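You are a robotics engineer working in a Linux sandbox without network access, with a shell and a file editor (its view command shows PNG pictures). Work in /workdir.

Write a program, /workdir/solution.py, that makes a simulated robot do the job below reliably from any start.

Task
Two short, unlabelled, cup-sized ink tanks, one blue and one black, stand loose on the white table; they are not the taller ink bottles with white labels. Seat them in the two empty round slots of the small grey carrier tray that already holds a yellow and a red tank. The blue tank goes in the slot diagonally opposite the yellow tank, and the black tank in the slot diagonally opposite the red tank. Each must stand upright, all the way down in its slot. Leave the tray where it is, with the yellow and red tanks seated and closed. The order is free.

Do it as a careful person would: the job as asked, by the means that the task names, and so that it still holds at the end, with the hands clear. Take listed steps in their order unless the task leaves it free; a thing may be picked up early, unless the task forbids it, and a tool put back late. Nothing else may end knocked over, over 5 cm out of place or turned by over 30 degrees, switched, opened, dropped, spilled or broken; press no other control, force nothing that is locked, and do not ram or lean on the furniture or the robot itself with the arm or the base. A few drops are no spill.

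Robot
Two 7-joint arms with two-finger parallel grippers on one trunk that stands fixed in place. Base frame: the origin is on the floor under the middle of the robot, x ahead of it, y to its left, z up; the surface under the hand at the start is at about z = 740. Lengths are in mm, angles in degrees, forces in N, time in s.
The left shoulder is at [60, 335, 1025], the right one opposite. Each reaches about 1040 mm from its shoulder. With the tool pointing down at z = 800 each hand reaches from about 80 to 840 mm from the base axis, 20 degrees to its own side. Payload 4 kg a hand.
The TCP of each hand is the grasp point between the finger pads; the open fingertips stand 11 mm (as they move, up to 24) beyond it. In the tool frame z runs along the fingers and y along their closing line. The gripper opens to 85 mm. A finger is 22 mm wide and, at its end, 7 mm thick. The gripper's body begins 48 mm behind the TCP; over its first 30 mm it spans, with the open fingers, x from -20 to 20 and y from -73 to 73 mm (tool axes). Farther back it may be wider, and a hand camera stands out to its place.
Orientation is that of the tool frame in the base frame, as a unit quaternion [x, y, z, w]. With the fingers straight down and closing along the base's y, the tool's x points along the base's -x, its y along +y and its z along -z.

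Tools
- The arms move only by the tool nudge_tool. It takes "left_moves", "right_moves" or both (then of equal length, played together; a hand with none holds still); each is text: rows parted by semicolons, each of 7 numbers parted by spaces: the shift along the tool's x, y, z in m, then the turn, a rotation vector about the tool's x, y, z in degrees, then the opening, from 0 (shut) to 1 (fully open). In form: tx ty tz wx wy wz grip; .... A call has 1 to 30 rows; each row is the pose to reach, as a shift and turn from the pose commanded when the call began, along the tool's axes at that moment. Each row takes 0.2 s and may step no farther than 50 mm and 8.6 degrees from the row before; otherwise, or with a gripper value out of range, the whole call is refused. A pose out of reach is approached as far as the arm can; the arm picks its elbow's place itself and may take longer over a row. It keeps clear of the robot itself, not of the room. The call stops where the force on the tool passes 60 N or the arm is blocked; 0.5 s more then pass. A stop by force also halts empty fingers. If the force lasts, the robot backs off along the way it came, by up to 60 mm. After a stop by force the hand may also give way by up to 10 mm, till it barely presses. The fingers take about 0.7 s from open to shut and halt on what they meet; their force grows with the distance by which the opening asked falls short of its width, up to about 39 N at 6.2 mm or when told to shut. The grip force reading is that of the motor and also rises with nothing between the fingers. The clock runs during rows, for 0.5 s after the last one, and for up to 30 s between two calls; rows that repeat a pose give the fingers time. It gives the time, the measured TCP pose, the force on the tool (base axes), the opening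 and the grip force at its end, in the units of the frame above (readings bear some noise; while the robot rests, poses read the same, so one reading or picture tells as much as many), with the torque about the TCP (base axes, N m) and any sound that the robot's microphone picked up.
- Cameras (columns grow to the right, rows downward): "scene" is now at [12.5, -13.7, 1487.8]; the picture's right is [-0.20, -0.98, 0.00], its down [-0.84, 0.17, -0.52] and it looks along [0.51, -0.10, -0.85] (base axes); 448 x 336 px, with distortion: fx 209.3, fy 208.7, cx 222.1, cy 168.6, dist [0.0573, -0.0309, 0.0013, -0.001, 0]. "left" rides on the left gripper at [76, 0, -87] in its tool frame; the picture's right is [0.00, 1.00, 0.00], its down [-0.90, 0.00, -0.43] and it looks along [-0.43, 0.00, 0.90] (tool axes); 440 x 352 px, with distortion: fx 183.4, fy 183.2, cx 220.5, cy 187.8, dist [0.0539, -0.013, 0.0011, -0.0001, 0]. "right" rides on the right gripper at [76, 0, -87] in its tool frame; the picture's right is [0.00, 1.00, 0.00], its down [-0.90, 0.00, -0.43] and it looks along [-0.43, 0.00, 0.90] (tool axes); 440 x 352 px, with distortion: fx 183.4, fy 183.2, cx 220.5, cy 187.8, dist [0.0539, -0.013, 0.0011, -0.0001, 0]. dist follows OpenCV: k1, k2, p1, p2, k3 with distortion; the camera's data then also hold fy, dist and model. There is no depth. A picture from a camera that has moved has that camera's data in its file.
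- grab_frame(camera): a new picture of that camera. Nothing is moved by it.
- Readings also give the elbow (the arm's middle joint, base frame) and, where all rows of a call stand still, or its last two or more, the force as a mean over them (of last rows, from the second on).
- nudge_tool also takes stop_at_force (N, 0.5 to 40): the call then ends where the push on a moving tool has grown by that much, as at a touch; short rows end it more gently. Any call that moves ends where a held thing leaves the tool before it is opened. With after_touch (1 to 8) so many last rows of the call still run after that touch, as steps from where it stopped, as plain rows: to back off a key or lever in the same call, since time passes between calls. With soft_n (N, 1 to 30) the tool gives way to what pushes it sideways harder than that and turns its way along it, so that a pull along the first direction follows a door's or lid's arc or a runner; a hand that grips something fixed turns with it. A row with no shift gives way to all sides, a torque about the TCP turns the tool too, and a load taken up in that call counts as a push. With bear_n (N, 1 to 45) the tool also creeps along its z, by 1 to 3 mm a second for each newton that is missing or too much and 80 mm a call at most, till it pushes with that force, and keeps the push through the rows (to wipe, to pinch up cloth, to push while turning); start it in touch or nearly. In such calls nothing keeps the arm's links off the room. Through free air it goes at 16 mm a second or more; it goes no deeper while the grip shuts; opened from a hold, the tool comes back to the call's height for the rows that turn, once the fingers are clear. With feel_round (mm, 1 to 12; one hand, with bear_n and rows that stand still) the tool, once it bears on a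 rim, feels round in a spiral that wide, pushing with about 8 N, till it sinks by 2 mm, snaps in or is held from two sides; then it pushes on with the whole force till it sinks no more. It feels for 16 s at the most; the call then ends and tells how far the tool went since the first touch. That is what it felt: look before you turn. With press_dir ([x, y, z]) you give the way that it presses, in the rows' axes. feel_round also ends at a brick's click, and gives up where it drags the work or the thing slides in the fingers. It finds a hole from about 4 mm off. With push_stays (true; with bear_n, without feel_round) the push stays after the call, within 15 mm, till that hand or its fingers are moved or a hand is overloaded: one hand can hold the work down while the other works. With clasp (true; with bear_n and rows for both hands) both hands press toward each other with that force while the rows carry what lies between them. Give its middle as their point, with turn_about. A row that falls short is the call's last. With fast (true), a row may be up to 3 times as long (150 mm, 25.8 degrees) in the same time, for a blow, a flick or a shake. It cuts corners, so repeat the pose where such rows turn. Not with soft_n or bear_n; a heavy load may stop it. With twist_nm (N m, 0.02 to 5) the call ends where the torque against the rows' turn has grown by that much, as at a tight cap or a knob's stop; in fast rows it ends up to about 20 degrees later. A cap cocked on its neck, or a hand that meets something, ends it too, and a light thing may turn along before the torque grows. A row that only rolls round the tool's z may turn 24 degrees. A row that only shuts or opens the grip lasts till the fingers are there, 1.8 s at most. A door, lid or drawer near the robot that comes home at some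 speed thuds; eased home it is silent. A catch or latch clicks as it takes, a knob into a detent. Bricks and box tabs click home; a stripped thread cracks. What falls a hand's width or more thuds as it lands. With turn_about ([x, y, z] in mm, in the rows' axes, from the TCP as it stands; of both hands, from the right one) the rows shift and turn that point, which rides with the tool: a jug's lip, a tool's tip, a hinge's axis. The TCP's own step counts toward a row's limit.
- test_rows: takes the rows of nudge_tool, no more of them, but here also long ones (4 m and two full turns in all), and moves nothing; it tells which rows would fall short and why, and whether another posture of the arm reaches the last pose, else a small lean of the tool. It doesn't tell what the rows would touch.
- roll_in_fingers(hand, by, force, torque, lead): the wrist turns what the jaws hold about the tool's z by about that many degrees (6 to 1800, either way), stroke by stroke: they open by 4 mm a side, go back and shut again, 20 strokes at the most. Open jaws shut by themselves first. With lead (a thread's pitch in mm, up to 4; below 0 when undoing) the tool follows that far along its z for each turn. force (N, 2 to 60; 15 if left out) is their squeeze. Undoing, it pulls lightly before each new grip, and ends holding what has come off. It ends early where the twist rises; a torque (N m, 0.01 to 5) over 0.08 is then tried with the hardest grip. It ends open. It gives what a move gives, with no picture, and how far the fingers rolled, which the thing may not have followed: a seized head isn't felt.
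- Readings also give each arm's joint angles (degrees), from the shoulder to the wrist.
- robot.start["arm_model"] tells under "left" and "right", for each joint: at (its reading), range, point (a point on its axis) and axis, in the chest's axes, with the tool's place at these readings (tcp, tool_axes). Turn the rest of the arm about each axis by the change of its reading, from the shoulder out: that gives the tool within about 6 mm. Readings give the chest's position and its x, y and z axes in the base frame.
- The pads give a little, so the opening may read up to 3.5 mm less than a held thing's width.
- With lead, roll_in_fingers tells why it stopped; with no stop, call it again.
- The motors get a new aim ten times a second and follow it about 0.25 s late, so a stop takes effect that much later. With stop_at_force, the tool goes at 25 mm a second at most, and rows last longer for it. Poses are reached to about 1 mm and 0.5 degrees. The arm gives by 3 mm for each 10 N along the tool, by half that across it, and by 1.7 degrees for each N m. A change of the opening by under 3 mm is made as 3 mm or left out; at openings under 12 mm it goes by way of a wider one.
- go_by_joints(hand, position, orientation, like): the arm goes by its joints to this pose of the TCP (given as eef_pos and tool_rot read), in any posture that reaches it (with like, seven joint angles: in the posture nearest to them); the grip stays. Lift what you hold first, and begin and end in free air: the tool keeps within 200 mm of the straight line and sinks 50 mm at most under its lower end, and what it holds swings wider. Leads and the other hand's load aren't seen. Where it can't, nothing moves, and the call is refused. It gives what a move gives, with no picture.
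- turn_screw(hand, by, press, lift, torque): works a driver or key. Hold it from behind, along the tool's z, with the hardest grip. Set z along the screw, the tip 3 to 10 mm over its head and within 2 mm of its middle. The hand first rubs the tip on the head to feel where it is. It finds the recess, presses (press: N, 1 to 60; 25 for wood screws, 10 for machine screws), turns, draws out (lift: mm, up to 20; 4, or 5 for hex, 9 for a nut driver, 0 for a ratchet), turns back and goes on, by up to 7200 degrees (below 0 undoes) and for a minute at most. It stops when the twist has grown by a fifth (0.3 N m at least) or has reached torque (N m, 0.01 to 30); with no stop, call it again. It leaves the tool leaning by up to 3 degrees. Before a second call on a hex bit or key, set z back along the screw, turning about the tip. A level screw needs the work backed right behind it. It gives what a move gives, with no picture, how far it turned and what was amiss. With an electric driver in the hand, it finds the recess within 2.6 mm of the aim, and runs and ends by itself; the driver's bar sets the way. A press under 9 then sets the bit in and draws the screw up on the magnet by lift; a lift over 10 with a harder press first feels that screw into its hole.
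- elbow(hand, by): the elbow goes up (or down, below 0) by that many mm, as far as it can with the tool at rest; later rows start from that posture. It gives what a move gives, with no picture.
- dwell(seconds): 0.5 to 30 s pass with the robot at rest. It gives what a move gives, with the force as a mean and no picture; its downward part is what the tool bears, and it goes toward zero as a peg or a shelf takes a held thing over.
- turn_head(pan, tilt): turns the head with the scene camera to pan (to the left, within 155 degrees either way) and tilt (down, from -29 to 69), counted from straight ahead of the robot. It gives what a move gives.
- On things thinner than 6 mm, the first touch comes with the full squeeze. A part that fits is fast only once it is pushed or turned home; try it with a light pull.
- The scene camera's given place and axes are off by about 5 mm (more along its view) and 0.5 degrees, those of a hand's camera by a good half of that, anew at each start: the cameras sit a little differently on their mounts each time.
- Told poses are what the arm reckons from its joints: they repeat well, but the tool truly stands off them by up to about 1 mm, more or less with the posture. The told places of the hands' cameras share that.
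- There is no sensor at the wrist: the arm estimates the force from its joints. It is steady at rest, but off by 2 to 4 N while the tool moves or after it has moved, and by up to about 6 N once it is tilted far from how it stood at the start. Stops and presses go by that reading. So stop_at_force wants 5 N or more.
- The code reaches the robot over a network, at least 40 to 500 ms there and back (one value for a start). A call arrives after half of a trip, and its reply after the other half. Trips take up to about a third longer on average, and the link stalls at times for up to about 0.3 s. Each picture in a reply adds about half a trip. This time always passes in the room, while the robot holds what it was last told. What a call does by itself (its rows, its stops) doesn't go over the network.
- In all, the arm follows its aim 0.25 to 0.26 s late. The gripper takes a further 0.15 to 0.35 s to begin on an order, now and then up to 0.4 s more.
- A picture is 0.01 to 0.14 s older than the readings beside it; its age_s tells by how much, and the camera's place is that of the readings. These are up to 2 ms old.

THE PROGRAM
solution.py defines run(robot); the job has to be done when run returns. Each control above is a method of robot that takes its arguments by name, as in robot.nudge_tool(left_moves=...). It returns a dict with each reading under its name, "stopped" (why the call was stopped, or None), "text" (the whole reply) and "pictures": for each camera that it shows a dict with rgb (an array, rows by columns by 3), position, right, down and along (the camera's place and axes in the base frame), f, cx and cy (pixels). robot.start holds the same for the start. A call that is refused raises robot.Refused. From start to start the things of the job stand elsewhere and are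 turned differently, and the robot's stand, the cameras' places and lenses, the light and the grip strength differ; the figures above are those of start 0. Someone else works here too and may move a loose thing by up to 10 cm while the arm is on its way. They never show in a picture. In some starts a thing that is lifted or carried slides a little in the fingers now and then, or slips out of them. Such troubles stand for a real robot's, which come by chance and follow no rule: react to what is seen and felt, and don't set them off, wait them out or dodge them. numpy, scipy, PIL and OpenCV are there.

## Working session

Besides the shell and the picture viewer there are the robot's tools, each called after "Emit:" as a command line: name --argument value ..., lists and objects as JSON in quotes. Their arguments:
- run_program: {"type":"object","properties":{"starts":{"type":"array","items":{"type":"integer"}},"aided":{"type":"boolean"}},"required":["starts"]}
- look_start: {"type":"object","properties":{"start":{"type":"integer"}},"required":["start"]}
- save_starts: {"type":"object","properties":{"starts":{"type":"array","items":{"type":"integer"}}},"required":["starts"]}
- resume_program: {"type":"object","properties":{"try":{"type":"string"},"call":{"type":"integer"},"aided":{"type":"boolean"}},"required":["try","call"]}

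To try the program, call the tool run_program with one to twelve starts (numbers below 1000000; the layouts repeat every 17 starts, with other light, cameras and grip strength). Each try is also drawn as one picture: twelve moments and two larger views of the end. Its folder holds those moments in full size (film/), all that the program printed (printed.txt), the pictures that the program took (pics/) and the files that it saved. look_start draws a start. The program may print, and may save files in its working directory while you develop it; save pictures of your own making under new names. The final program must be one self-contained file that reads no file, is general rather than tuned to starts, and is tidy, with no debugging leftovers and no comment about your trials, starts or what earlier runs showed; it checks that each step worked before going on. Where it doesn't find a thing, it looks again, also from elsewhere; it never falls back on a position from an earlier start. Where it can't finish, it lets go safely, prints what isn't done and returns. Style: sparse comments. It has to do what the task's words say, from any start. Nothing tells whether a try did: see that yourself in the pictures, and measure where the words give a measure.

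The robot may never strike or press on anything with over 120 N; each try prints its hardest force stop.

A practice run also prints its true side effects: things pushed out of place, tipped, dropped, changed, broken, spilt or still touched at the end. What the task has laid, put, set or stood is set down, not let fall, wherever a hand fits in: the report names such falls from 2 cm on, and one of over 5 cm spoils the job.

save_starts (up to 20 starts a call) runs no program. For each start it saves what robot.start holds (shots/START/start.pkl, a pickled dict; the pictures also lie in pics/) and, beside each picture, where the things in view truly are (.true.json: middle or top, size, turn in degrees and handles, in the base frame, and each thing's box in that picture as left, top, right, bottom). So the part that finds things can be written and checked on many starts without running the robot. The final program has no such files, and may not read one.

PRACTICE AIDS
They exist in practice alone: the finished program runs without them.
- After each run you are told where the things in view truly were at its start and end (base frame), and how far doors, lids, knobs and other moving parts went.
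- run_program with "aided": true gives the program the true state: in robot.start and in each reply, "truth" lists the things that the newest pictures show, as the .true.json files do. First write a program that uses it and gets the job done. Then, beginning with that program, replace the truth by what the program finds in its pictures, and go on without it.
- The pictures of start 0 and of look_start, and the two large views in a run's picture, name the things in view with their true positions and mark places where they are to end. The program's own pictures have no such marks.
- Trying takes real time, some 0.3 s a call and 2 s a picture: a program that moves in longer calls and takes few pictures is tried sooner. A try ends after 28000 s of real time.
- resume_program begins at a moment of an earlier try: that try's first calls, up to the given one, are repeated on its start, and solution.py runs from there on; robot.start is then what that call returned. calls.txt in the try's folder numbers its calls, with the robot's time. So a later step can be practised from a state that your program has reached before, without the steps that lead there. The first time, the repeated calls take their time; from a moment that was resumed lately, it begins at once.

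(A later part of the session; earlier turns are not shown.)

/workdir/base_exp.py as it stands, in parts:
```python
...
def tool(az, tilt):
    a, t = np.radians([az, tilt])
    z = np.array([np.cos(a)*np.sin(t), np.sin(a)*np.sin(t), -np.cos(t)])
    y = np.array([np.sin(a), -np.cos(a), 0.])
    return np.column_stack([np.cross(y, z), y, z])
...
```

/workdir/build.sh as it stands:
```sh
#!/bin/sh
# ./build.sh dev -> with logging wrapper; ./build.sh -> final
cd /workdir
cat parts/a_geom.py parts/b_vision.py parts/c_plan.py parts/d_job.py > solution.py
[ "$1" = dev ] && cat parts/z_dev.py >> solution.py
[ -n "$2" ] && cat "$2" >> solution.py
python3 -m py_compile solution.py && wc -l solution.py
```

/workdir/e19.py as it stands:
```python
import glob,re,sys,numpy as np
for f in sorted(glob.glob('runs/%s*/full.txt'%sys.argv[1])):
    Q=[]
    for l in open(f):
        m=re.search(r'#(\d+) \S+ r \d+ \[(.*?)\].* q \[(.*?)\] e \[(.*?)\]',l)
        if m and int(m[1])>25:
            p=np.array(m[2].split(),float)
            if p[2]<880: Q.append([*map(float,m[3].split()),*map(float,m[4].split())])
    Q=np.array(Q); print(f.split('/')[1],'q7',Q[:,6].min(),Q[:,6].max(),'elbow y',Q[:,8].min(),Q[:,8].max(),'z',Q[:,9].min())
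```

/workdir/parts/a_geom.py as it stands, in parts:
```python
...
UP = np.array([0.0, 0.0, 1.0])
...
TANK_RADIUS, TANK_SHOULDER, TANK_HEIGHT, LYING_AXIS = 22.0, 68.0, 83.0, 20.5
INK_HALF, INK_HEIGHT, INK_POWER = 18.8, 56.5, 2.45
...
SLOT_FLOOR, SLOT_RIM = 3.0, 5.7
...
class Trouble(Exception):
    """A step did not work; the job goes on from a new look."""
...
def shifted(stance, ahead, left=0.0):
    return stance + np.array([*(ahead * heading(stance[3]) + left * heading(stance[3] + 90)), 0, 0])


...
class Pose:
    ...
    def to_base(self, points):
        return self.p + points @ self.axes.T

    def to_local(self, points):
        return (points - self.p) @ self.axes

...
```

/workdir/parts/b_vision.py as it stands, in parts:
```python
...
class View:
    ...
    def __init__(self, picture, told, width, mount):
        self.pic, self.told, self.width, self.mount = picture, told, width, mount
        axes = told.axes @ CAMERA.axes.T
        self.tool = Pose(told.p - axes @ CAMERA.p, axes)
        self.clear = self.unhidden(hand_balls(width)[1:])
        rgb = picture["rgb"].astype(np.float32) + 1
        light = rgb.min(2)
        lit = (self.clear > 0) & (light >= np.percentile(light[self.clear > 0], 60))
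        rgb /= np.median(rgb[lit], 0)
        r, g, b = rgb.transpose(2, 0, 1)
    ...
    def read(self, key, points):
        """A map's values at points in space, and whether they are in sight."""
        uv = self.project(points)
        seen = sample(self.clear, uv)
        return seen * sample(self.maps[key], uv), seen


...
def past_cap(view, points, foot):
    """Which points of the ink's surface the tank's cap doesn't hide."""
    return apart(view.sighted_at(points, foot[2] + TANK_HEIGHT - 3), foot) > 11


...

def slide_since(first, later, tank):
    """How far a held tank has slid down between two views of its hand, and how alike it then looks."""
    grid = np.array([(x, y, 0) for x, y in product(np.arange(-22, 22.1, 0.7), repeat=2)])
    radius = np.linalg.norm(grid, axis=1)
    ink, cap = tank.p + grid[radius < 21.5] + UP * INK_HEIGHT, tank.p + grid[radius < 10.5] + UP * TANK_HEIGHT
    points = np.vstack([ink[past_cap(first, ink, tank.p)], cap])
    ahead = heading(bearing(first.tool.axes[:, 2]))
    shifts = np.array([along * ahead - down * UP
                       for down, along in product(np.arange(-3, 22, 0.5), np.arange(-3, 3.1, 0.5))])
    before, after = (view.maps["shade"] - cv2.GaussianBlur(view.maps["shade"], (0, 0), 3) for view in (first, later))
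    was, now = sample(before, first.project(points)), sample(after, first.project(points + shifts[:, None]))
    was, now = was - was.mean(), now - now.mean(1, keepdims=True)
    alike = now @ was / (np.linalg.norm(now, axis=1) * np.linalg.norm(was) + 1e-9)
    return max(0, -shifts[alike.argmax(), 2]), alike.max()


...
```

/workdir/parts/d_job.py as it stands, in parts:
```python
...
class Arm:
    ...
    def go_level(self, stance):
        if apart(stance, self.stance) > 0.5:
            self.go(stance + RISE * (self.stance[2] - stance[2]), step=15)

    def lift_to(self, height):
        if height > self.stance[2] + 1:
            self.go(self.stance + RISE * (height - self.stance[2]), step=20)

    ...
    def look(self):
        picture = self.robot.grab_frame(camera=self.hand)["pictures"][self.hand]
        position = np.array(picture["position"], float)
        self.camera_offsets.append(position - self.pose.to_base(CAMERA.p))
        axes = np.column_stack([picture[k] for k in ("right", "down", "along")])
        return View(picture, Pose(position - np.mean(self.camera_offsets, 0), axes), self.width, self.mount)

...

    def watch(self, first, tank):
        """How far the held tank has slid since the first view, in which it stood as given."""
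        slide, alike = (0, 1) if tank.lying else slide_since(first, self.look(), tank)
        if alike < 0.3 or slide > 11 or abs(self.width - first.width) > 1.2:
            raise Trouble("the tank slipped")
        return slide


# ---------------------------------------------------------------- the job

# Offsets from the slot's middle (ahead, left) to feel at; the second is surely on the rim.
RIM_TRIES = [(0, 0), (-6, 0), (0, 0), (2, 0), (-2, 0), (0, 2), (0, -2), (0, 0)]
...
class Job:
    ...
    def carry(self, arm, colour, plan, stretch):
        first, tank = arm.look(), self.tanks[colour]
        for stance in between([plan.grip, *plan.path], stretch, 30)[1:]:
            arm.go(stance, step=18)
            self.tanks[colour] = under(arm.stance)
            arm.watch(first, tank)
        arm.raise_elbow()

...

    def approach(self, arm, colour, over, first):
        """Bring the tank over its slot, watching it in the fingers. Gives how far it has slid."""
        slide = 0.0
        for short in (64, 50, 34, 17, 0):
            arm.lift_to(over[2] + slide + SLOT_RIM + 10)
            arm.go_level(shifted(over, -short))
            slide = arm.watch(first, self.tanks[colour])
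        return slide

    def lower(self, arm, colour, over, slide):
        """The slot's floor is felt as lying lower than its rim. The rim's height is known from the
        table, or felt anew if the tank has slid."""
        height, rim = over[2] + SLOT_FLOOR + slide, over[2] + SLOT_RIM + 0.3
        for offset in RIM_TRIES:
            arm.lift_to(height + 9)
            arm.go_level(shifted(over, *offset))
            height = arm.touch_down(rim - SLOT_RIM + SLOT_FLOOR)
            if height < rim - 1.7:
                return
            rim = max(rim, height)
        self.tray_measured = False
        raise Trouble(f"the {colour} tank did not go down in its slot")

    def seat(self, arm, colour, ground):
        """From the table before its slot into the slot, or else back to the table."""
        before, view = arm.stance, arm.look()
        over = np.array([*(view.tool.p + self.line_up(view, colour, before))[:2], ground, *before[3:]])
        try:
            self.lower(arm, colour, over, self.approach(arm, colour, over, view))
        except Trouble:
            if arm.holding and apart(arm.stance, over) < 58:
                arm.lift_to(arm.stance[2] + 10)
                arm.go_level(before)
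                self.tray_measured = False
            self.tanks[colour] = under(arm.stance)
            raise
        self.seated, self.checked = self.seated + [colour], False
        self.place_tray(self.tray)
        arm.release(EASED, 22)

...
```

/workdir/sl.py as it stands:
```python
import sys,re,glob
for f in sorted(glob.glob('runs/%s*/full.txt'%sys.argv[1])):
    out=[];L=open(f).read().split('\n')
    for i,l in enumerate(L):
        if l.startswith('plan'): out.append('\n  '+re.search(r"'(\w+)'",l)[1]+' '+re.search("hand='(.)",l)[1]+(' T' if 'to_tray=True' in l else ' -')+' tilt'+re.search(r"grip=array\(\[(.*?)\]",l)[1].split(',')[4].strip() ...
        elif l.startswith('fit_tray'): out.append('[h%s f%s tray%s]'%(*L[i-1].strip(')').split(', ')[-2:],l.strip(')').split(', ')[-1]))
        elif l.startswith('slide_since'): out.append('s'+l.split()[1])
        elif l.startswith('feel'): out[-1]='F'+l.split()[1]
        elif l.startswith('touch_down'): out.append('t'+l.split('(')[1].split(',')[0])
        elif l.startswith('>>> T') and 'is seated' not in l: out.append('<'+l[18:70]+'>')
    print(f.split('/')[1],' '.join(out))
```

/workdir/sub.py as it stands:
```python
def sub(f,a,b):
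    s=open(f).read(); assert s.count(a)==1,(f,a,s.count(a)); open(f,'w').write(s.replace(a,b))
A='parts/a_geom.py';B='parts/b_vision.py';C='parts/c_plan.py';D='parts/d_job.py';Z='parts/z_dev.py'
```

Emit:
run_program --starts '[56,54,57,52]' --aided true

```text
start 56: the program ran to its end; ended at 993 s after 524 calls; force stops 0; side effects: none; picture: runs/025_start56/film.png
truly, at the start (base frame, mm): sealed cyan ink tank middle [794.0, 245.0, 782.0], turned 66.0 degrees; cyan tank seat top [872.0, -72.0, 743.0], turned -90.0 degrees; sealed black ink tank middle [748.0, -106.0, 782.0], turned -35.0 degrees; black tank seat top [827.0, -72.0, 743.0], turned -90.0 degrees
truly, at the end (base frame, mm): sealed cyan ink tank middle [874.0, -72.0, 785.0], turned 94.0 degrees; cyan tank seat top [873.0, -72.0, 743.0], turned -90.0 degrees; sealed black ink tank middle [828.0, -72.0, 785.0], turned -100.0 degrees; black tank seat top [828.0, -72.0, 743.0], turned -90.0 degrees
truly, parts that move: mouse button slides from 0 (shut) to 1 (open) mm: -0 at the start, -0 to -0 on the way, -0 at the end; control panel turns from 0 (shut) to 72 (open) degrees: 57 at the start, 57 to 57 on the way, 57 at the end; computer power button slides from 0 (shut) to 2 (open) mm: -0 at the start, -0 to -0 on the way, -0 at the end; output tray slides from 0 (shut) to 160 (open) mm: 160 at the start, 160 to 160 on the way, 160 at the end; scan key slides from 0 (shut) to 1 (open) mm: -0 at the start, -0 to -0 on the way, -0 at the end; power key slides from 0 (shut) to 1 (open) mm: -0 at the start, -0 to -0 on the way, -0 at the end; stop key slides from 0 (shut) to 1 (open) mm: -0 at the start, -0 to -0 on the way, -0 at the end; back key slides from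 0 (shut) to 1 (open) mm: -0 at the start, -0 to -0 on the way, -0 at the end
394s Trying again: the tank slipped
553s Trying again: the blue tank may not stand all the way down
635s Trying again: the tank slipped
992s The blue tank is seated.
992s The black tank is seated.

start 54: the program ran to its end; ended at 473 s after 274 calls; force stops 0; side effects: none; picture: runs/025_start54/film.png
truly, at the start (base frame, mm): sealed cyan ink tank middle [599.0, -82.0, 782.0], turned -86.0 degrees; cyan tank seat top [773.0, -22.0, 743.0], turned -90.0 degrees; sealed black ink tank middle [690.0, -334.0, 782.0], turned -67.0 degrees; black tank seat top [728.0, -22.0, 743.0], turned -90.0 degrees; yellow tank stopper middle [727.0, 22.0, 825.0], turned -90.0 degrees; ink tube middle [776.0, 148.0, 821.0]; air filter middle [739.0, 12.0, 830.0], turned -90.0 degrees; air filter middle [761.0, 12.0, 830.0], turned -90.0 degrees; yellow ink tank middle [727.0, 22.0, 782.0], turned -90.0 degrees; magenta tank stopper middle [773.0, 22.0, 825.0], turned -90.0 degrees; waste ink beaker middle [770.0, -465.0, 778.0], turned -90.0 degrees; funnel middle [775.0, -265.0, 769.0], turned -70.0 degrees; magenta ink tank middle [773.0, 22.0, 782.0], turned -90.0 degrees; ink tank holder middle [750.0, 0.0, 746.0], turned -90.0 degrees; cyan bottle cap middle [909.0, -327.0, 858.0], turned -92.0 degrees; magenta bottle cap middle [915.0, -389.0, 858.0], turned -84.0 degrees
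truly, at the end (base frame, mm): sealed cyan ink tank middle [773.0, -22.0, 785.0], turned -83.0 degrees; cyan tank seat top [773.0, -22.0, 743.0], turned -90.0 degrees; sealed black ink tank middle [727.0, -22.0, 785.0], turned 18.0 degrees; black tank seat top [728.0, -22.0, 743.0], turned -90.0 degrees; spray bottle trigger middle [755.0, 637.0, 965.0], turned to -0.0 degrees (shut 0.0, open 20.0); spray bottle middle [755.0, 600.0, 875.0], turned -90.0 degrees; waste ink beaker middle [770.0, -465.0, 778.0], turned -90.0 degrees; index card middle [650.0, 700.0, 740.0], turned -5.0 degrees
truly, parts that move: spray bottle trigger turns from 0 (shut) to 20 (open) degrees: -0 at the start, -0 to -0 on the way, -0 at the end; control panel turns from 0 (shut) to 72 (open) degrees: 57 at the start, 57 to 57 on the way, 57 at the end; output tray slides from 0 (shut) to 160 (open) mm: 160 at the start, 160 to 160 on the way, 160 at the end; computer power button slides from 0 (shut) to 2 (open) mm: -0 at the start, -0 to -0 on the way, -0 at the end; mouse button slides from 0 (shut) to 1 (open) mm: -0 at the start, -0 to -0 on the way, -0 at the end
287s Trying again: the black tank may not stand all the way down
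461s The blue tank is seated.
461s The black tank is seated.

start 57: the program ran to its end; ended at 704 s after 408 calls; force stops 0; side effects: none; picture: runs/025_start57/film.png
truly, at the start (base frame, mm): sealed cyan ink tank middle [682.0, 395.0, 782.0], turned 177.0 degrees; cyan tank seat top [873.0, 28.0, 743.0], turned -90.0 degrees; sealed black ink tank middle [757.0, -26.0, 782.0], turned -139.0 degrees; black tank seat top [828.0, 28.0, 743.0], turned -90.0 degrees; air filter middle [839.0, 62.0, 830.0], turned -90.0 degrees; air filter middle [861.0, 62.0, 830.0], turned -90.0 degrees; yellow ink tank middle [827.0, 72.0, 782.0], turned -90.0 degrees; magenta tank stopper middle [873.0, 72.0, 825.0], turned -90.0 degrees; funnel middle [875.0, -215.0, 769.0], turned -70.0 degrees
truly, at the end (base frame, mm): sealed cyan ink tank middle [873.0, 28.0, 785.0], turned -160.0 degrees; sealed black ink tank middle [829.0, 28.0, 785.0], turned -165.0 degrees; black tank seat top [828.0, 28.0, 743.0], turned -90.0 degrees
truly, parts that move: mouse button slides from 0 (shut) to 1 (open) mm: -0 at the start, -0 to -0 on the way, -0 at the end; control panel turns from 0 (shut) to 72 (open) degrees: 57 at the start, 57 to 57 on the way, 57 at the end; computer power button slides from 0 (shut) to 2 (open) mm: -0 at the start, -0 to -0 on the way, -0 at the end; output tray slides from 0 (shut) to 160 (open) mm: 160 at the start, 160 to 160 on the way, 160 at the end; scan key slides from 0 (shut) to 1 (open) mm: -0 at the start, -0 to -0 on the way, -0 at the end; start key slides from 0 (shut) to 1 (open) mm: -0 at the start, -0 to -0 on the way, -0 at the end; stop key slides from 0 (shut) to 1 (open) mm: -0 at the start,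 -0 to -0 on the way, -0 at the end; feed key slides from 0 (shut) to 1 (open) mm: -0 at the start, -0 to -0 on the way, -0 at the end
160s Trying again: the tank slipped
322s Trying again: the blue tank may not stand all the way down
417s Trying again: the tank slipped
573s Trying again: the tank slipped
702s The blue tank is seated.
702s The black tank is seated.

start 52: the program ran to its end; ended at 779 s after 490 calls; force stops 0; side effects: none; picture: runs/025_start52/film.png
truly, at the start (base frame, mm): sealed cyan ink tank middle [543.0, 117.0, 782.0], turned -86.0 degrees; cyan tank seat top [823.0, -72.0, 743.0], turned -90.0 degrees; sealed black ink tank middle [665.0, -137.0, 782.0], turned 23.0 degrees; black tank seat top [778.0, -72.0, 743.0], turned -90.0 degrees; yellow tank stopper middle [777.0, -28.0, 825.0], turned -90.0 degrees; air filter middle [789.0, -38.0, 830.0], turned -90.0 degrees; air filter middle [811.0, -38.0, 830.0], turned -90.0 degrees; yellow ink tank middle [777.0, -28.0, 782.0], turned -90.0 degrees; magenta tank stopper middle [823.0, -28.0, 825.0], turned -90.0 degrees; funnel middle [825.0, -315.0, 769.0], turned -70.0 degrees
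truly, at the end (base frame, mm): sealed cyan ink tank middle [823.0, -72.0, 785.0], turned 7.0 degrees; cyan tank seat top [823.0, -72.0, 743.0], turned -90.0 degrees; sealed black ink tank middle [779.0, -72.0, 785.0], turned 8.0 degrees; black tank seat top [778.0, -72.0, 743.0], turned -90.0 degrees; spray bottle trigger middle [805.0, 587.0, 965.0], turned to -0.0 degrees (shut 0.0, open 20.0); spray bottle middle [805.0, 550.0, 875.0], turned -90.0 degrees; index card middle [700.0, 650.0, 740.0], turned -5.0 degrees
truly, parts that move: spray bottle trigger turns from 0 (shut) to 20 (open) degrees: -0 at the start, -0 to -0 on the way, -0 at the end; ink key slides from 0 (shut) to 1 (open) mm: -0 at the start, -0 to -0 on the way, -0 at the end; control panel turns from 0 (shut) to 72 (open) degrees: 57 at the start, 57 to 57 on the way, 57 at the end; test key slides from 0 (shut) to 1 (open) mm: -0 at the start, -0 to -0 on the way, -0 at the end; computer power button slides from 0 (shut) to 2 (open) mm: -0 at the start, -0 to -0 on the way, -0 at the end; mouse button slides from 0 (shut) to 1 (open) mm: -0 at the start, -0 to -0 on the way, -0 at the end; output tray slides from 0 (shut) to 160 (open) mm: 160 at the start, 160 to 160 on the way, 160 at the end; escape key slides from 0 (shut) to 2 (open) mm: -0 at the start, -0 to -0 on the way, -0 at the end
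92s Trying again: the tank slipped
291s Trying again: the tank slipped
436s Trying again: the blue tank may not stand all the way down
543s Trying again: the tank slipped
768s The blue tank is seated.
768s The black tank is seated.
```

```bash
cd /workdir; python3 sl.py 025 | sed -E 's/s([0-9.]+)\/0/\1\//g; s/ tilt45\.//; s/([0-9])\.0\//\1\//g' | cut -c1-230; python3 e19.py 025
```

```text
025_start52 
  black r - 21.5/.16 <the tank slipped> t822.2 
  black r - 0/.96 0.5/.85 0.5/.75 t792.2 
  blue r T 0/.85 2/.73 1.5/.73 1.5/.53 1.5/.47 0/.37 0.5/.33 t793.1 [h18.48 f0.59 tray1.0] 0/.90 0/.87 0/.81 0/.84 0/.84 t797.0 F-0.3 F0.3 
  black r T 
  black r T 21.5/.59 <the tank slipped> t822.7 
  black r T 
  black r T 0/.91 0/.68 0/.47 t792.3 [h18.35 f0.74 tray1.0] 0/.94 0/.91 0/.87 0/.81 0/.79 t795.3 F-0.4 F0.4 F-0.2 F0.3 F-0.3 F0.3 <the blue tank may not stand all the way down> 
  black r - 0/.95 0/.92 0/.94 0/.90 0.5/.87 0.5/.83 0.5/.76 1/.68 1/.65 1/.62 1/.59 1.5/.56 1.5/.53 t788.4 
  blue r T 4/.90 7.5/.88 9/.85 9/.86 9/.86 21.5/.10 <the tank slipped> t824.0 
  blue r T 0.5/.90 0/.75 0/.71 0/.64 0/.58 t792.0 [h18.54 f0.67 tray1.0] 0/.92 0/.89 0/.85 0/.88 0/.87 t795.2 F-0.5 F-0.4 
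  black r T 
  black r T 0/.95 0/.73 0/.58 t792.5 [h18.26 f0.76 tray1.0] 0/.94 0.5/.92 0/.88 0/.82 0.5/.78 t795.5 F-0.3 F-0.3 F-0.6 F-0.4
025_start54 
  blue r T 0/.96 0.5/.86 0.5/.77 t792.6 [h18.51 f0.82 tray1.0] 0/.94 0.5/.93 0/.87 0/.88 0/.87 t795.6 F-0.5 F-0.4 
  black r T 0/.98 0/.77 0/.70 0/.58 0.5/.49 t793.3 [h18.47 f0.91 tray1.0] 0/.95 0/.91 0/.86 0/.79 0/.77 t796.5 F-0.4 F-0.4 F-0.4 F-0.4 F-0.5 F-0.6 F-0.6 F-0.5 <the black tank may not stand all the way down> 
  black r T 0/.96 0/.95 0/.92 0/.87 0.5/.81 0.5/.78 3/.47 t790.4 
  black r T 0/.98 0/.73 0/.69 t792.0 [h18.3 f0.94 tray1.0] 0/.96 0/.94 0/.88 0/.83 0/.76 t795.1 F-0.5 F-0.2 F-0.5 F-0.3
025_start56 
  black r - 0/.96 0/.75 1.5/.69 1.5/.64 1.5/.62 t793.0 
  blue r T 0/.83 0/.82 0/.72 4/.55 4/.57 4/.48 3.5/.45 3/.35 8/.34 t801.1 
  blue r T 
  blue r T 0/.94 0/.90 0/.86 t792.5 [h18.29 f0.81 tray1.0] 0/.93 0/.90 0.5/.84 0/.85 0/.84 t795.4 F-0.4 F-0.4 
  black r T 0/.95 0/.92 0/.86 21.5/.42 <the tank slipped> t821.5 
  black r T 0/.98 0/.81 0/.73 t791.7 [h18.37 f0.77 tray1.0] 0/.94 0.5/.91 0.5/.85 0/.82 0/.78 t794.8 F-0.6 F-0.3 F-0.5 F-0.3 F-0.3 F-0.1 <the blue tank may not stand all the way down> 
  black r - 0/.65 0/.64 0/.59 1.5/.53 1.5/.52 1.5/.51 1.5/.48 1.5/.46 1.5/.44 1.5/.43 1.5/.39 1.5/.36 1.5/.33 2/.31 2/.30 2/.29 <the tank slipped> t789.6 
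  blue r T 0/.93 0/.89 0/.88 0/.86 0/.84 0/.79 0/.77 0/.73 0/.69 t788.7 
  blue r T 
  blue r T 0/.93 0/.93 0/.91 t792.3 [h18.33 f0.81 tray1.0] 0/.95 0.5/.92 0.5/.85 0/.87 0/.85 t795.6 F-0.3 F-0.2 
  black r T 
  black r T 0/.94 0/.88 0/.82 0/.73 0/.67 t792.2 [h18.45 f0.78 tray1.0] 0/.93 0.5/.89 0.5/.81 0/.80 0/.77 t795.0 F-0.5 F-0.3 F-0.5 F-0.4
025_start57 
  black r - 0/.96 0.5/.87 0.5/.75 0.5/.71 t792.8 
  blue l - 0/.98 10.5/.14 <the tank slipped> t822.6 
  blue r T 0/.86 0/.80 0/.71 0/.69 0/.60 0/.49 0/.44 0/.33 2.5/.34 t796.6 [h18.22 f0.69 tray1.0] 0/.91 0.5/.89 0.5/.85 0/.85 0/.86 t799.9 F-0.5 F-0.3 F-0.5 F-0.3 F-0.5 F-0.5 <the blue tank may not stand all the way down> 
  blue r T 0/.94 0/.93 0/.89 0/.84 0/.82 0/.79 0/.70 0/.65 t788.5 
  blue r T 0/.93 0/.78 1/.09 <the tank slipped> t823.0 
  blue r T 
  blue r T 0/.94 0/.89 0/.80 t792.1 [h18.21 f0.73 tray1.0] 0/.92 0/.89 0/.80 0/.82 0/.82 t795.2 F-0.4 F-0.3 
  black r T 0/.95 0/.83 2/.10 <the tank slipped> t826.3 
  black r T 0/.95 0/.87 0/.77 t792.2 [h18.15 f0.81 tray1.0] 0/.94 0.5/.91 0/.85 0/.82 0/.78 t796.1 F-0.6 F-0.3 F-0.5 F-0.5
025_start52 q7 -128.0 143.0 elbow y -528.0 16.0 z 1186.0
025_start54 q7 -92.0 110.0 elbow y -472.0 -138.0 z 1208.0
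025_start56 q7 -69.0 142.0 elbow y -496.0 -31.0 z 1113.0
025_start57 q7 -38.0 103.0 elbow y -419.0 -6.0 z 1147.0
```

```bash
cd /workdir; cat > p1.py <<'E'
from sub import *
s=open(D).read()
a=s.index('\n    def watch(self'); b=s.index('\n\n# ---------------------------------------------------------------- the job')
s=s[:a]+'''

class Hold:
    """Follows a held tank from picture to picture as it slides in the fingers."""

    def __init__(self, arm, view, tank):
        self.arm, self.view, self.lying, self.width = arm, view, tank.lying, arm.width
        self.foot, self.slide = view.tool.to_local(tank.p), 0.0

    def check(self):
        alike = 1.0
        if not self.lying:
            last, self.view = self.view, self.arm.look()
            slide, alike = slide_between(last, self.view, last.tool.to_base(self.foot) - self.slide * UP)
            self.slide += slide
        if alike < 0.35 or self.slide > 11 or abs(self.arm.width - self.width) > 1.2:
            raise Trouble("the tank slipped")
'''+s[b:]
open(D,'w').write(s)
sub(B,"self.pic, self.told, self.width, self.mount = picture, told, width, mount","self.pic, self.told, self.mount = picture, told, mount")
sub(B,'''def slide_since(first, later, tank):''','''def slide_between(first, later, foot):''')
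sub(B,'''    ink, cap = tank.p + grid[radius < 21.5] + UP * INK_HEIGHT, tank.p + grid[radius < 10.5] + UP * TANK_HEIGHT
    points = np.vstack([ink[past_cap(first, ink, tank.p)], cap])''','''    ink, cap = foot + grid[radius < 21.5] + UP * INK_HEIGHT, foot + grid[radius < 10.5] + UP * TANK_HEIGHT
    points = np.vstack([ink[past_cap(first, ink, foot)], cap])''')
sub(B,"return max(0, -shifts[alike.argmax(), 2]), alike.max()","return -shifts[alike.argmax(), 2], alike.max()")
sub(D,'''        first, tank = arm.look(), self.tanks[colour]
''','''        hold = Hold(arm, arm.look(), self.tanks[colour])
''')
sub(D,"            arm.watch(first, tank)\n","            hold.check()\n")
s=open(D).read()
a=s.index('    def approach(self'); b=s.index('    def lower(self')
s=s[:a]+'''    def approach(self, arm, over, hold):
        for short in (64, 50, 34, 17, 0):
            arm.lift_to(over[2] + max(hold.slide, 0) + SLOT_RIM + 10)
            arm.go_level(shifted(over, -short))
            hold.check()

'''+s[b:]
open(D,'w').write(s)
sub(D,'''        try:
            self.lower(arm, colour, over, self.approach(arm, colour, over, view))
''','''        hold = Hold(arm, view, self.tanks[colour])
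        try:
            self.approach(arm, over, hold)
            self.lower(arm, colour, over, max(hold.slide, 0))
''')
sub(Z,"'slide_since'","'slide_between'")
sub('sl.py',"'slide_since'","'slide_between'")
E
python3 p1.py; ./build.sh dev; cat > s.sh <<'E'
python3 sl.py $1 | sed -E 's/s(-?[0-9.]+)\/0/\1\//g; s/ tilt45\.//; s/([0-9])\.0\//\1\//g; s/-0\//0\//g; s/ \[h[^]]*\]/ []/' | cut -c1-${W:-200}
E
chmod +x s.sh
```

```text
1292 solution.py
```

Emit:
run_program --starts '[60,61,62,63,64,65,66,67,68,69,70,71]' --aided true

```text
start 60: the program ran to its end; ended at 292 s after 175 calls; force stops 0; side effects: none; picture: runs/026_start60/film.png
truly, at the start (base frame, mm): sealed cyan ink tank middle [591.0, 126.0, 782.0], turned 129.0 degrees; cyan tank seat top [872.0, -22.0, 743.0], turned -90.0 degrees; sealed black ink tank middle [756.0, 51.0, 782.0], turned 23.0 degrees; black tank seat top [827.0, -22.0, 743.0], turned -90.0 degrees; yellow tank stopper middle [827.0, 22.0, 825.0], turned -90.0 degrees; air filter middle [839.0, 12.0, 830.0], turned -90.0 degrees; yellow ink tank middle [827.0, 22.0, 782.0], turned -90.0 degrees; ink tube middle [904.0, 143.0, 829.0]; air filter middle [861.0, 12.0, 830.0], turned -90.0 degrees
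truly, at the end (base frame, mm): sealed cyan ink tank middle [873.0, -22.0, 785.0], turned 167.0 degrees; cyan tank seat top [873.0, -22.0, 743.0], turned -90.0 degrees; sealed black ink tank middle [829.0, -22.0, 785.0], turned 4.0 degrees; black tank seat top [828.0, -22.0, 743.0], turned -90.0 degrees
truly, parts that move: mouse button slides from 0 (shut) to 1 (open) mm: -0 at the start, -0 to -0 on the way, -0 at the end; control panel turns from 0 (shut) to 72 (open) degrees: 57 at the start, 57 to 57 on the way, 57 at the end; computer power button slides from 0 (shut) to 2 (open) mm: -0 at the start, -0 to -0 on the way, -0 at the end; number one key slides from 0 (shut) to 2 (open) mm: -0 at the start, -0 to -0 on the way, -0 at the end; escape key slides from 0 (shut) to 2 (open) mm: -0 at the start, -0 to -0 on the way, -0 at the end; output tray slides from 0 (shut) to 160 (open) mm: 160 at the start, 160 to 160 on the way, 160 at the end
281s The blue tank is seated.
281s The black tank is seated.

start 61: the program ran to its end; ended at 319 s after 160 calls; force stops 0; side effects: none; picture: runs/026_start61/film.png
truly, at the start (base frame, mm): sealed cyan ink tank middle [734.0, 219.0, 782.0], turned 68.0 degrees; cyan tank seat top [873.0, -22.0, 743.0], turned -90.0 degrees; sealed black ink tank middle [775.0, -270.0, 782.0], turned 81.0 degrees; black tank seat top [828.0, -22.0, 743.0], turned -90.0 degrees
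truly, at the end (base frame, mm): sealed cyan ink tank middle [873.0, -22.0, 785.0], turned 76.0 degrees; cyan tank seat top [873.0, -22.0, 743.0], turned -90.0 degrees; sealed black ink tank middle [829.0, -22.0, 785.0], turned 91.0 degrees; black tank seat top [828.0, -22.0, 743.0], turned -90.0 degrees
truly, parts that move: mouse button slides from 0 (shut) to 1 (open) mm: -0 at the start, -0 to -0 on the way, -0 at the end; computer power button slides from 0 (shut) to 2 (open) mm: -0 at the start, -0 to -0 on the way, -0 at the end; control panel turns from 0 (shut) to 72 (open) degrees: 57 at the start, 57 to 57 on the way, 57 at the end; output tray slides from 0 (shut) to 160 (open) mm: 160 at the start, 160 to 160 on the way, 160 at the end; start key slides from 0 (shut) to 1 (open) mm: -0 at the start, -0 to -0 on the way, -0 at the end; stop key slides from 0 (shut) to 1 (open) mm: -0 at the start, -0 to -0 on the way, -0 at the end; ink key slides from 0 (shut) to 1 (open) mm: -0 at the start, -0 to -0 on the way, -0 at the end; menu key slides from 0 (shut) to 1 (open) mm: -0 at the start, -0 to -0 on the way, -0 at the end
318s The blue tank is seated.
318s The black tank is seated.

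start 62: the program ran to its end; ended at 257 s after 162 calls; force stops 0; side effects: none; picture: runs/026_start62/film.png
truly, at the start (base frame, mm): sealed cyan ink tank middle [623.0, 115.0, 782.0], turned 17.0 degrees; cyan tank seat top [872.0, -72.0, 743.0], turned -90.0 degrees; sealed black ink tank middle [630.0, -277.0, 782.0], turned -90.0 degrees; black tank seat top [827.0, -72.0, 743.0], turned -90.0 degrees
truly, at the end (base frame, mm): sealed cyan ink tank middle [873.0, -72.0, 785.0], turned 9.0 degrees; cyan tank seat top [873.0, -72.0, 743.0], turned -90.0 degrees; sealed black ink tank middle [828.0, -73.0, 785.0], turned -88.0 degrees; black tank seat top [828.0, -72.0, 743.0], turned -90.0 degrees
truly, parts that move: mouse button slides from 0 (shut) to 1 (open) mm: -0 at the start, -0 to -0 on the way, -0 at the end; computer power button slides from 0 (shut) to 2 (open) mm: -0 at the start, -0 to -0 on the way, -0 at the end; control panel turns from 0 (shut) to 72 (open) degrees: 57 at the start, 57 to 57 on the way, 57 at the end; output tray slides from 0 (shut) to 160 (open) mm: 160 at the start, 160 to 160 on the way, 160 at the end
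256s The blue tank is seated.
256s The black tank is seated.

start 63: the program ran to its end; ended at 237 s after 152 calls; force stops 0; side effects: none; picture: runs/026_start63/film.png
truly, at the start (base frame, mm): sealed cyan ink tank middle [654.0, 20.0, 782.0], turned 167.0 degrees; cyan tank seat top [873.0, -22.0, 743.0], turned -90.0 degrees; sealed black ink tank middle [575.0, -55.0, 782.0], turned 168.0 degrees; black tank seat top [828.0, -22.0, 743.0], turned -90.0 degrees
truly, at the end (base frame, mm): sealed cyan ink tank middle [873.0, -23.0, 785.0], turned -169.0 degrees; cyan tank seat top [873.0, -22.0, 743.0], turned -90.0 degrees; sealed black ink tank middle [828.0, -22.0, 785.0], turned 179.0 degrees; black tank seat top [828.0, -22.0, 743.0], turned -90.0 degrees
truly, parts that move: mouse button slides from 0 (shut) to 1 (open) mm: -0 at the start, -0 to -0 on the way, -0 at the end; computer power button slides from 0 (shut) to 2 (open) mm: -0 at the start, -0 to -0 on the way, -0 at the end
236s The blue tank is seated.
236s The black tank is seated.

start 64: the program ran to its end; ended at 372 s after 199 calls; force stops 0; side effects: none; picture: runs/026_start64/film.png
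truly, at the start (base frame, mm): sealed cyan ink tank middle [749.0, 89.0, 782.0], turned 122.0 degrees; cyan tank seat top [822.0, -22.0, 743.0], turned -90.0 degrees; sealed black ink tank middle [682.0, -154.0, 782.0], turned 134.0 degrees; black tank seat top [777.0, -22.0, 743.0], turned -90.0 degrees; yellow tank stopper middle [777.0, 22.0, 825.0], turned -90.0 degrees; air filter middle [811.0, 12.0, 830.0], turned -90.0 degrees; yellow ink tank middle [777.0, 22.0, 782.0], turned -90.0 degrees; magenta tank stopper middle [823.0, 22.0, 825.0], turned -90.0 degrees; ink tube middle [866.0, 136.0, 799.0]; funnel middle [825.0, -265.0, 769.0], turned -70.0 degrees; magenta ink tank middle [823.0, 22.0, 782.0], turned -90.0 degrees; ink tank holder middle [800.0, 0.0, 746.0], turned -90.0 degrees
truly, at the end (base frame, mm): sealed cyan ink tank middle [823.0, -23.0, 785.0], turned 165.0 degrees; sealed black ink tank middle [777.0, -23.0, 785.0], turned 177.0 degrees; black tank seat top [777.0, -22.0, 743.0], turned -90.0 degrees; spray bottle trigger middle [805.0, 636.0, 965.0], turned to -0.0 degrees (shut 0.0, open 20.0)
truly, parts that move: spray bottle trigger turns from 0 (shut) to 20 (open) degrees: -0 at the start, -0 to -0 on the way, -0 at the end; control panel turns from 0 (shut) to 72 (open) degrees: 57 at the start, 57 to 57 on the way, 57 at the end; computer power button slides from 0 (shut) to 2 (open) mm: -0 at the start, -0 to -0 on the way, -0 at the end; mouse button slides from 0 (shut) to 1 (open) mm: -0 at the start, -0 to -0 on the way, -0 at the end; output tray slides from 0 (shut) to 160 (open) mm: 160 at the start, 160 to 160 on the way, 160 at the end; start key slides from 0 (shut) to 1 (open) mm: -0 at the start, -0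 to -0 on the way, -0 at the end; stop key slides from 0 (shut) to 1 (open) mm: -0 at the start, -0 to -0 on the way, -0 at the end
361s The blue tank is seated.
361s The black tank is seated.

start 65: the program ran to its end; ended at 300 s after 176 calls; force stops 0; side effects: none; picture: runs/026_start65/film.png
truly, at the start (base frame, mm): sealed cyan ink tank middle [616.0, 147.0, 782.0], turned 138.0 degrees; cyan tank seat top [873.0, -22.0, 743.0], turned -90.0 degrees; sealed black ink tank middle [652.0, -284.0, 782.0], turned -140.0 degrees; black tank seat top [828.0, -22.0, 743.0], turned -90.0 degrees; funnel middle [875.0, -265.0, 769.0], turned -70.0 degrees; waste ink beaker middle [870.0, -465.0, 778.0], turned -90.0 degrees
truly, at the end (base frame, mm): sealed cyan ink tank middle [874.0, -22.0, 785.0], turned -175.0 degrees; cyan tank seat top [873.0, -22.0, 743.0], turned -90.0 degrees; sealed black ink tank middle [829.0, -22.0, 785.0], turned -90.0 degrees; black tank seat top [828.0, -22.0, 743.0], turned -90.0 degrees
truly, parts that move: mouse button slides from 0 (shut) to 1 (open) mm: -0 at the start, -0 to -0 on the way, -0 at the end; computer power button slides from 0 (shut) to 2 (open) mm: -0 at the start, -0 to -0 on the way, -0 at the end
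298s The blue tank is seated.
298s The black tank is seated.

start 66: the program ran to its end; ended at 328 s after 192 calls; force stops 0; side effects: none; picture: runs/026_start66/film.png
truly, at the start (base frame, mm): sealed cyan ink tank middle [729.0, 287.0, 782.0], turned 4.0 degrees; cyan tank seat top [823.0, -22.0, 743.0], turned -90.0 degrees; sealed black ink tank middle [594.0, -38.0, 782.0], turned -31.0 degrees; black tank seat top [778.0, -22.0, 743.0], turned -90.0 degrees
truly, at the end (base frame, mm): sealed cyan ink tank middle [823.0, -21.0, 785.0], turned 2.0 degrees; sealed black ink tank middle [778.0, -22.0, 785.0], turned -24.0 degrees; black tank seat top [778.0, -22.0, 743.0], turned -90.0 degrees; spray bottle trigger middle [805.0, 637.0, 965.0], turned to -0.0 degrees (shut 0.0, open 20.0)
truly, parts that move: control panel turns from 0 (shut) to 72 (open) degrees: 57 at the start, 57 to 57 on the way, 57 at the end; computer power button slides from 0 (shut) to 2 (open) mm: -0 at the start, -0 to -0 on the way, -0 at the end; mouse button slides from 0 (shut) to 1 (open) mm: -0 at the start, -0 to -0 on the way, -0 at the end; output tray slides from 0 (shut) to 160 (open) mm: 160 at the start, 160 to 160 on the way, 160 at the end; stop key slides from 0 (shut) to 1 (open) mm: -0 at the start, -0 to -0 on the way, -0 at the end; scan key slides from 0 (shut) to 1 (open) mm: -0 at the start, -0 to -0 on the way, -0 at the end; back key slides from 0 (shut) to 1 (open) mm: -0 at the start, -0 to -0 on the way, -0 at the end; start key slides from 0 (shut) to 1 (open) mm: -0 at the start, -0 to -0 on the way, -0 at the end
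92s Trying again: the tank slipped
317s The blue tank is seated.
317s The black tank is seated.

start 67: the program ran to its end; ended at 294 s after 181 calls; force stops 0; side effects: none; picture: runs/026_start67/film.png
truly, at the start (base frame, mm): sealed cyan ink tank middle [583.0, 59.0, 782.0], turned -13.0 degrees; cyan tank seat top [773.0, -22.0, 743.0], turned -90.0 degrees; sealed black ink tank middle [647.0, -9.0, 782.0], turned -168.0 degrees; black tank seat top [728.0, -22.0, 743.0], turned -90.0 degrees; funnel middle [775.0, -265.0, 769.0], turned -70.0 degrees; yellow ink tank middle [727.0, 22.0, 782.0], turned -90.0 degrees; magenta tank stopper middle [773.0, 22.0, 825.0], turned -90.0 degrees; ink tank holder middle [750.0, 0.0, 746.0], turned -90.0 degrees; magenta ink tank middle [773.0, 22.0, 782.0], turned -90.0 degrees; cyan bottle cap middle [909.0, -327.0, 858.0], turned -92.0 degrees
truly, at the end (base frame, mm): sealed cyan ink tank middle [772.0, -22.0, 785.0], turned -1.0 degrees; cyan tank seat top [773.0, -22.0, 743.0], turned -90.0 degrees; sealed black ink tank middle [727.0, -22.0, 785.0], turned 177.0 degrees; black tank seat top [728.0, -22.0, 743.0], turned -90.0 degrees; spray bottle trigger middle [755.0, 637.0, 965.0], turned to -0.0 degrees (shut 0.0, open 20.0); spray bottle middle [755.0, 600.0, 875.0], turned -90.0 degrees; waste ink beaker middle [770.0, -465.0, 778.0], turned -90.0 degrees; index card middle [650.0, 700.0, 740.0], turned -5.0 degrees
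truly, parts that move: spray bottle trigger turns from 0 (shut) to 20 (open) degrees: -0 at the start, -0 to -0 on the way, -0 at the end; control panel turns from 0 (shut) to 72 (open) degrees: 57 at the start, 57 to 57 on the way, 57 at the end; output tray slides from 0 (shut) to 160 (open) mm: 160 at the start, 160 to 160 on the way, 160 at the end; computer power button slides from 0 (shut) to 2 (open) mm: -0 at the start, -0 to -0 on the way, -0 at the end; mouse button slides from 0 (shut) to 1 (open) mm: -0 at the start, -0 to -0 on the way, -0 at the end
293s The blue tank is seated.
293s The black tank is seated.

start 68: the program ran to its end; ended at 321 s after 186 calls; force stops 0; side effects: none; picture: runs/026_start68/film.png
truly, at the start (base frame, mm): sealed cyan ink tank middle [578.0, 43.0, 782.0], turned 93.0 degrees; cyan tank seat top [772.0, -72.0, 743.0], turned -90.0 degrees; sealed black ink tank middle [564.0, -167.0, 782.0], turned 131.0 degrees; black tank seat top [727.0, -72.0, 743.0], turned -90.0 degrees; ink tube middle [776.0, 98.0, 821.0]; yellow tank stopper middle [727.0, -28.0, 825.0], turned -90.0 degrees; yellow ink tank middle [727.0, -28.0, 782.0], turned -90.0 degrees; magenta tank stopper middle [773.0, -28.0, 825.0], turned -90.0 degrees; magenta ink tank middle [773.0, -28.0, 782.0], turned -90.0 degrees; ink tank holder middle [750.0, -50.0, 746.0], turned -90.0 degrees; control panel middle [928.0, 255.0, 861.0], turned to 57.0 degrees (shut 0.0, open 72.0)
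truly, at the end (base frame, mm): sealed cyan ink tank middle [773.0, -73.0, 785.0], turned 97.0 degrees; cyan tank seat top [773.0, -72.0, 743.0], turned -90.0 degrees; sealed black ink tank middle [728.0, -72.0, 785.0], turned 173.0 degrees; black tank seat top [728.0, -72.0, 743.0], turned -90.0 degrees; spray bottle trigger middle [755.0, 587.0, 965.0], turned to -0.0 degrees (shut 0.0, open 20.0); spray bottle middle [755.0, 550.0, 875.0], turned -90.0 degrees; index card middle [650.0, 650.0, 740.0], turned -5.0 degrees; waste ink beaker middle [770.0, -515.0, 778.0], turned -90.0 degrees; funnel middle [775.0, -315.0, 769.0], turned -70.0 degrees
truly, parts that move: control panel turns from 0 (shut) to 72 (open) degrees: 57 at the start, 57 to 57 on the way, 57 at the end; spray bottle trigger turns from 0 (shut) to 20 (open) degrees: -0 at the start, -0 to -0 on the way, -0 at the end; output tray slides from 0 (shut) to 160 (open) mm: 160 at the start, 160 to 160 on the way, 160 at the end; computer power button slides from 0 (shut) to 2 (open) mm: -0 at the start, -0 to -0 on the way, -0 at the end; mouse button slides from 0 (shut) to 1 (open) mm: -0 at the start, -0 to -0 on the way, -0 at the end; escape key slides from 0 (shut) to 2 (open) mm: -0 at the start, -0 to -0 on the way, -0 at the end
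310s The blue tank is seated.
310s The black tank is seated.

start 69: the program ran to its end; ended at 348 s after 191 calls; force stops 0; side effects: none; picture: runs/026_start69/film.png
truly, at the start (base frame, mm): sealed cyan ink tank middle [543.0, 117.0, 782.0], turned -86.0 degrees; cyan tank seat top [823.0, -72.0, 743.0], turned -90.0 degrees; sealed black ink tank middle [665.0, -137.0, 782.0], turned 23.0 degrees; black tank seat top [778.0, -72.0, 743.0], turned -90.0 degrees; yellow tank stopper middle [777.0, -28.0, 825.0], turned -90.0 degrees; air filter middle [789.0, -38.0, 830.0], turned -90.0 degrees
truly, at the end (base frame, mm): sealed cyan ink tank middle [823.0, -72.0, 785.0], turned -77.0 degrees; cyan tank seat top [823.0, -72.0, 743.0], turned -90.0 degrees; sealed black ink tank middle [777.0, -72.0, 785.0], turned 97.0 degrees; black tank seat top [778.0, -72.0, 743.0], turned -90.0 degrees; spray bottle trigger middle [805.0, 587.0, 965.0], turned to -0.0 degrees (shut 0.0, open 20.0); spray bottle middle [805.0, 550.0, 875.0], turned -90.0 degrees; index card middle [700.0, 650.0, 740.0], turned -5.0 degrees
truly, parts that move: spray bottle trigger turns from 0 (shut) to 20 (open) degrees: -0 at the start, -0 to -0 on the way, -0 at the end; control panel turns from 0 (shut) to 72 (open) degrees: 57 at the start, 57 to 57 on the way, 57 at the end; computer power button slides from 0 (shut) to 2 (open) mm: -0 at the start, -0 to -0 on the way, -0 at the end; mouse button slides from 0 (shut) to 1 (open) mm: -0 at the start, -0 to -0 on the way, -0 at the end; output tray slides from 0 (shut) to 160 (open) mm: 160 at the start, 160 to 160 on the way, 160 at the end; escape key slides from 0 (shut) to 2 (open) mm: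 -0 at the start, -0 to -0 on the way, -0 at the end; number one key slides from 0 (shut) to 2 (open) mm: -0 at the start, -0 to -0 on the way, -0 at the end
346s The blue tank is seated.
346s The black tank is seated.

start 70: the program ran to its end; ended at 271 s after 154 calls; force stops 0; side effects: none; picture: runs/026_start70/film.png
truly, at the start (base frame, mm): sealed cyan ink tank middle [677.0, -65.0, 782.0], turned 76.0 degrees; cyan tank seat top [823.0, -22.0, 743.0], turned -90.0 degrees; sealed black ink tank middle [519.0, -179.0, 782.0], turned -82.0 degrees; black tank seat top [778.0, -22.0, 743.0], turned -90.0 degrees
truly, at the end (base frame, mm): sealed cyan ink tank middle [822.0, -21.0, 785.0], turned 96.0 degrees; cyan tank seat top [823.0, -22.0, 743.0], turned -90.0 degrees; sealed black ink tank middle [778.0, -22.0, 785.0], turned -87.0 degrees; black tank seat top [778.0, -22.0, 743.0], turned -90.0 degrees; spray bottle trigger middle [805.0, 636.0, 965.0], turned to -0.0 degrees (shut 0.0, open 20.0)
truly, parts that move: spray bottle trigger turns from 0 (shut) to 20 (open) degrees: -0 at the start, -0 to -0 on the way, -0 at the end; control panel turns from 0 (shut) to 72 (open) degrees: 57 at the start, 57 to 57 on the way, 57 at the end; computer power button slides from 0 (shut) to 2 (open) mm: -0 at the start, -0 to -0 on the way, -0 at the end; mouse button slides from 0 (shut) to 1 (open) mm: -0 at the start, -0 to -0 on the way, -0 at the end
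269s The blue tank is seated.
269s The black tank is seated.

start 71: the program ran to its end; ended at 389 s after 236 calls; force stops 0; side effects: none; picture: runs/026_start71/film.png
truly, at the start (base frame, mm): sealed cyan ink tank middle [599.0, -82.0, 782.0], turned -86.0 degrees; cyan tank seat top [773.0, -22.0, 743.0], turned -90.0 degrees; sealed black ink tank middle [690.0, -334.0, 782.0], turned -67.0 degrees; black tank seat top [728.0, -22.0, 743.0], turned -90.0 degrees; yellow tank stopper middle [727.0, 22.0, 825.0], turned -90.0 degrees; ink tube middle [776.0, 148.0, 821.0]; air filter middle [761.0, 12.0, 830.0], turned -90.0 degrees; magenta tank stopper middle [773.0, 22.0, 825.0], turned -90.0 degrees; yellow ink tank middle [727.0, 22.0, 782.0], turned -90.0 degrees; magenta ink tank middle [773.0, 22.0, 782.0], turned -90.0 degrees; waste ink beaker middle [770.0, -465.0, 778.0], turned -90.0 degrees; funnel middle [775.0, -265.0, 769.0], turned -70.0 degrees; ink tank holder middle [750.0, 0.0, 746.0], turned -90.0 degrees; start key middle [913.0, 218.0, 858.0], slid to -0.0 (shut 0.0, open 1.0); stop key middle [913.0, 250.0, 858.0], slid to -0.0 (shut 0.0, open 1.0); cyan bottle cap middle [909.0, -327.0, 858.0], turned -92.0 degrees
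truly, at the end (base frame, mm): sealed cyan ink tank middle [773.0, -23.0, 785.0], turned -77.0 degrees; cyan tank seat top [773.0, -22.0, 743.0], turned -90.0 degrees; sealed black ink tank middle [728.0, -21.0, 785.0], turned -3.0 degrees; black tank seat top [728.0, -22.0, 743.0], turned -90.0 degrees; spray bottle middle [755.0, 600.0, 875.0], turned -90.0 degrees; waste ink beaker middle [770.0, -465.0, 778.0], turned -90.0 degrees; index card middle [650.0, 700.0, 740.0], turned -5.0 degrees
truly, parts that move: start key slides from 0 (shut) to 1 (open) mm: -0 at the start, -0 to -0 on the way, -0 at the end; stop key slides from 0 (shut) to 1 (open) mm: -0 at the start, -0 to -0 on the way, -0 at the end; control panel turns from 0 (shut) to 72 (open) degrees: 57 at the start, 57 to 57 on the way, 57 at the end; output tray slides from 0 (shut) to 160 (open) mm: 160 at the start, 160 to 160 on the way, 160 at the end; computer power button slides from 0 (shut) to 2 (open) mm: -0 at the start, -0 to -0 on the way, -0 at the end; mouse button slides from 0 (shut) to 1 (open) mm: -0 at the start, -0 to -0 on the way, -0 at the end
92s Trying again: the tank slipped
251s Trying again: the tank slipped
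377s The blue tank is seated.
377s The black tank is seated.
```

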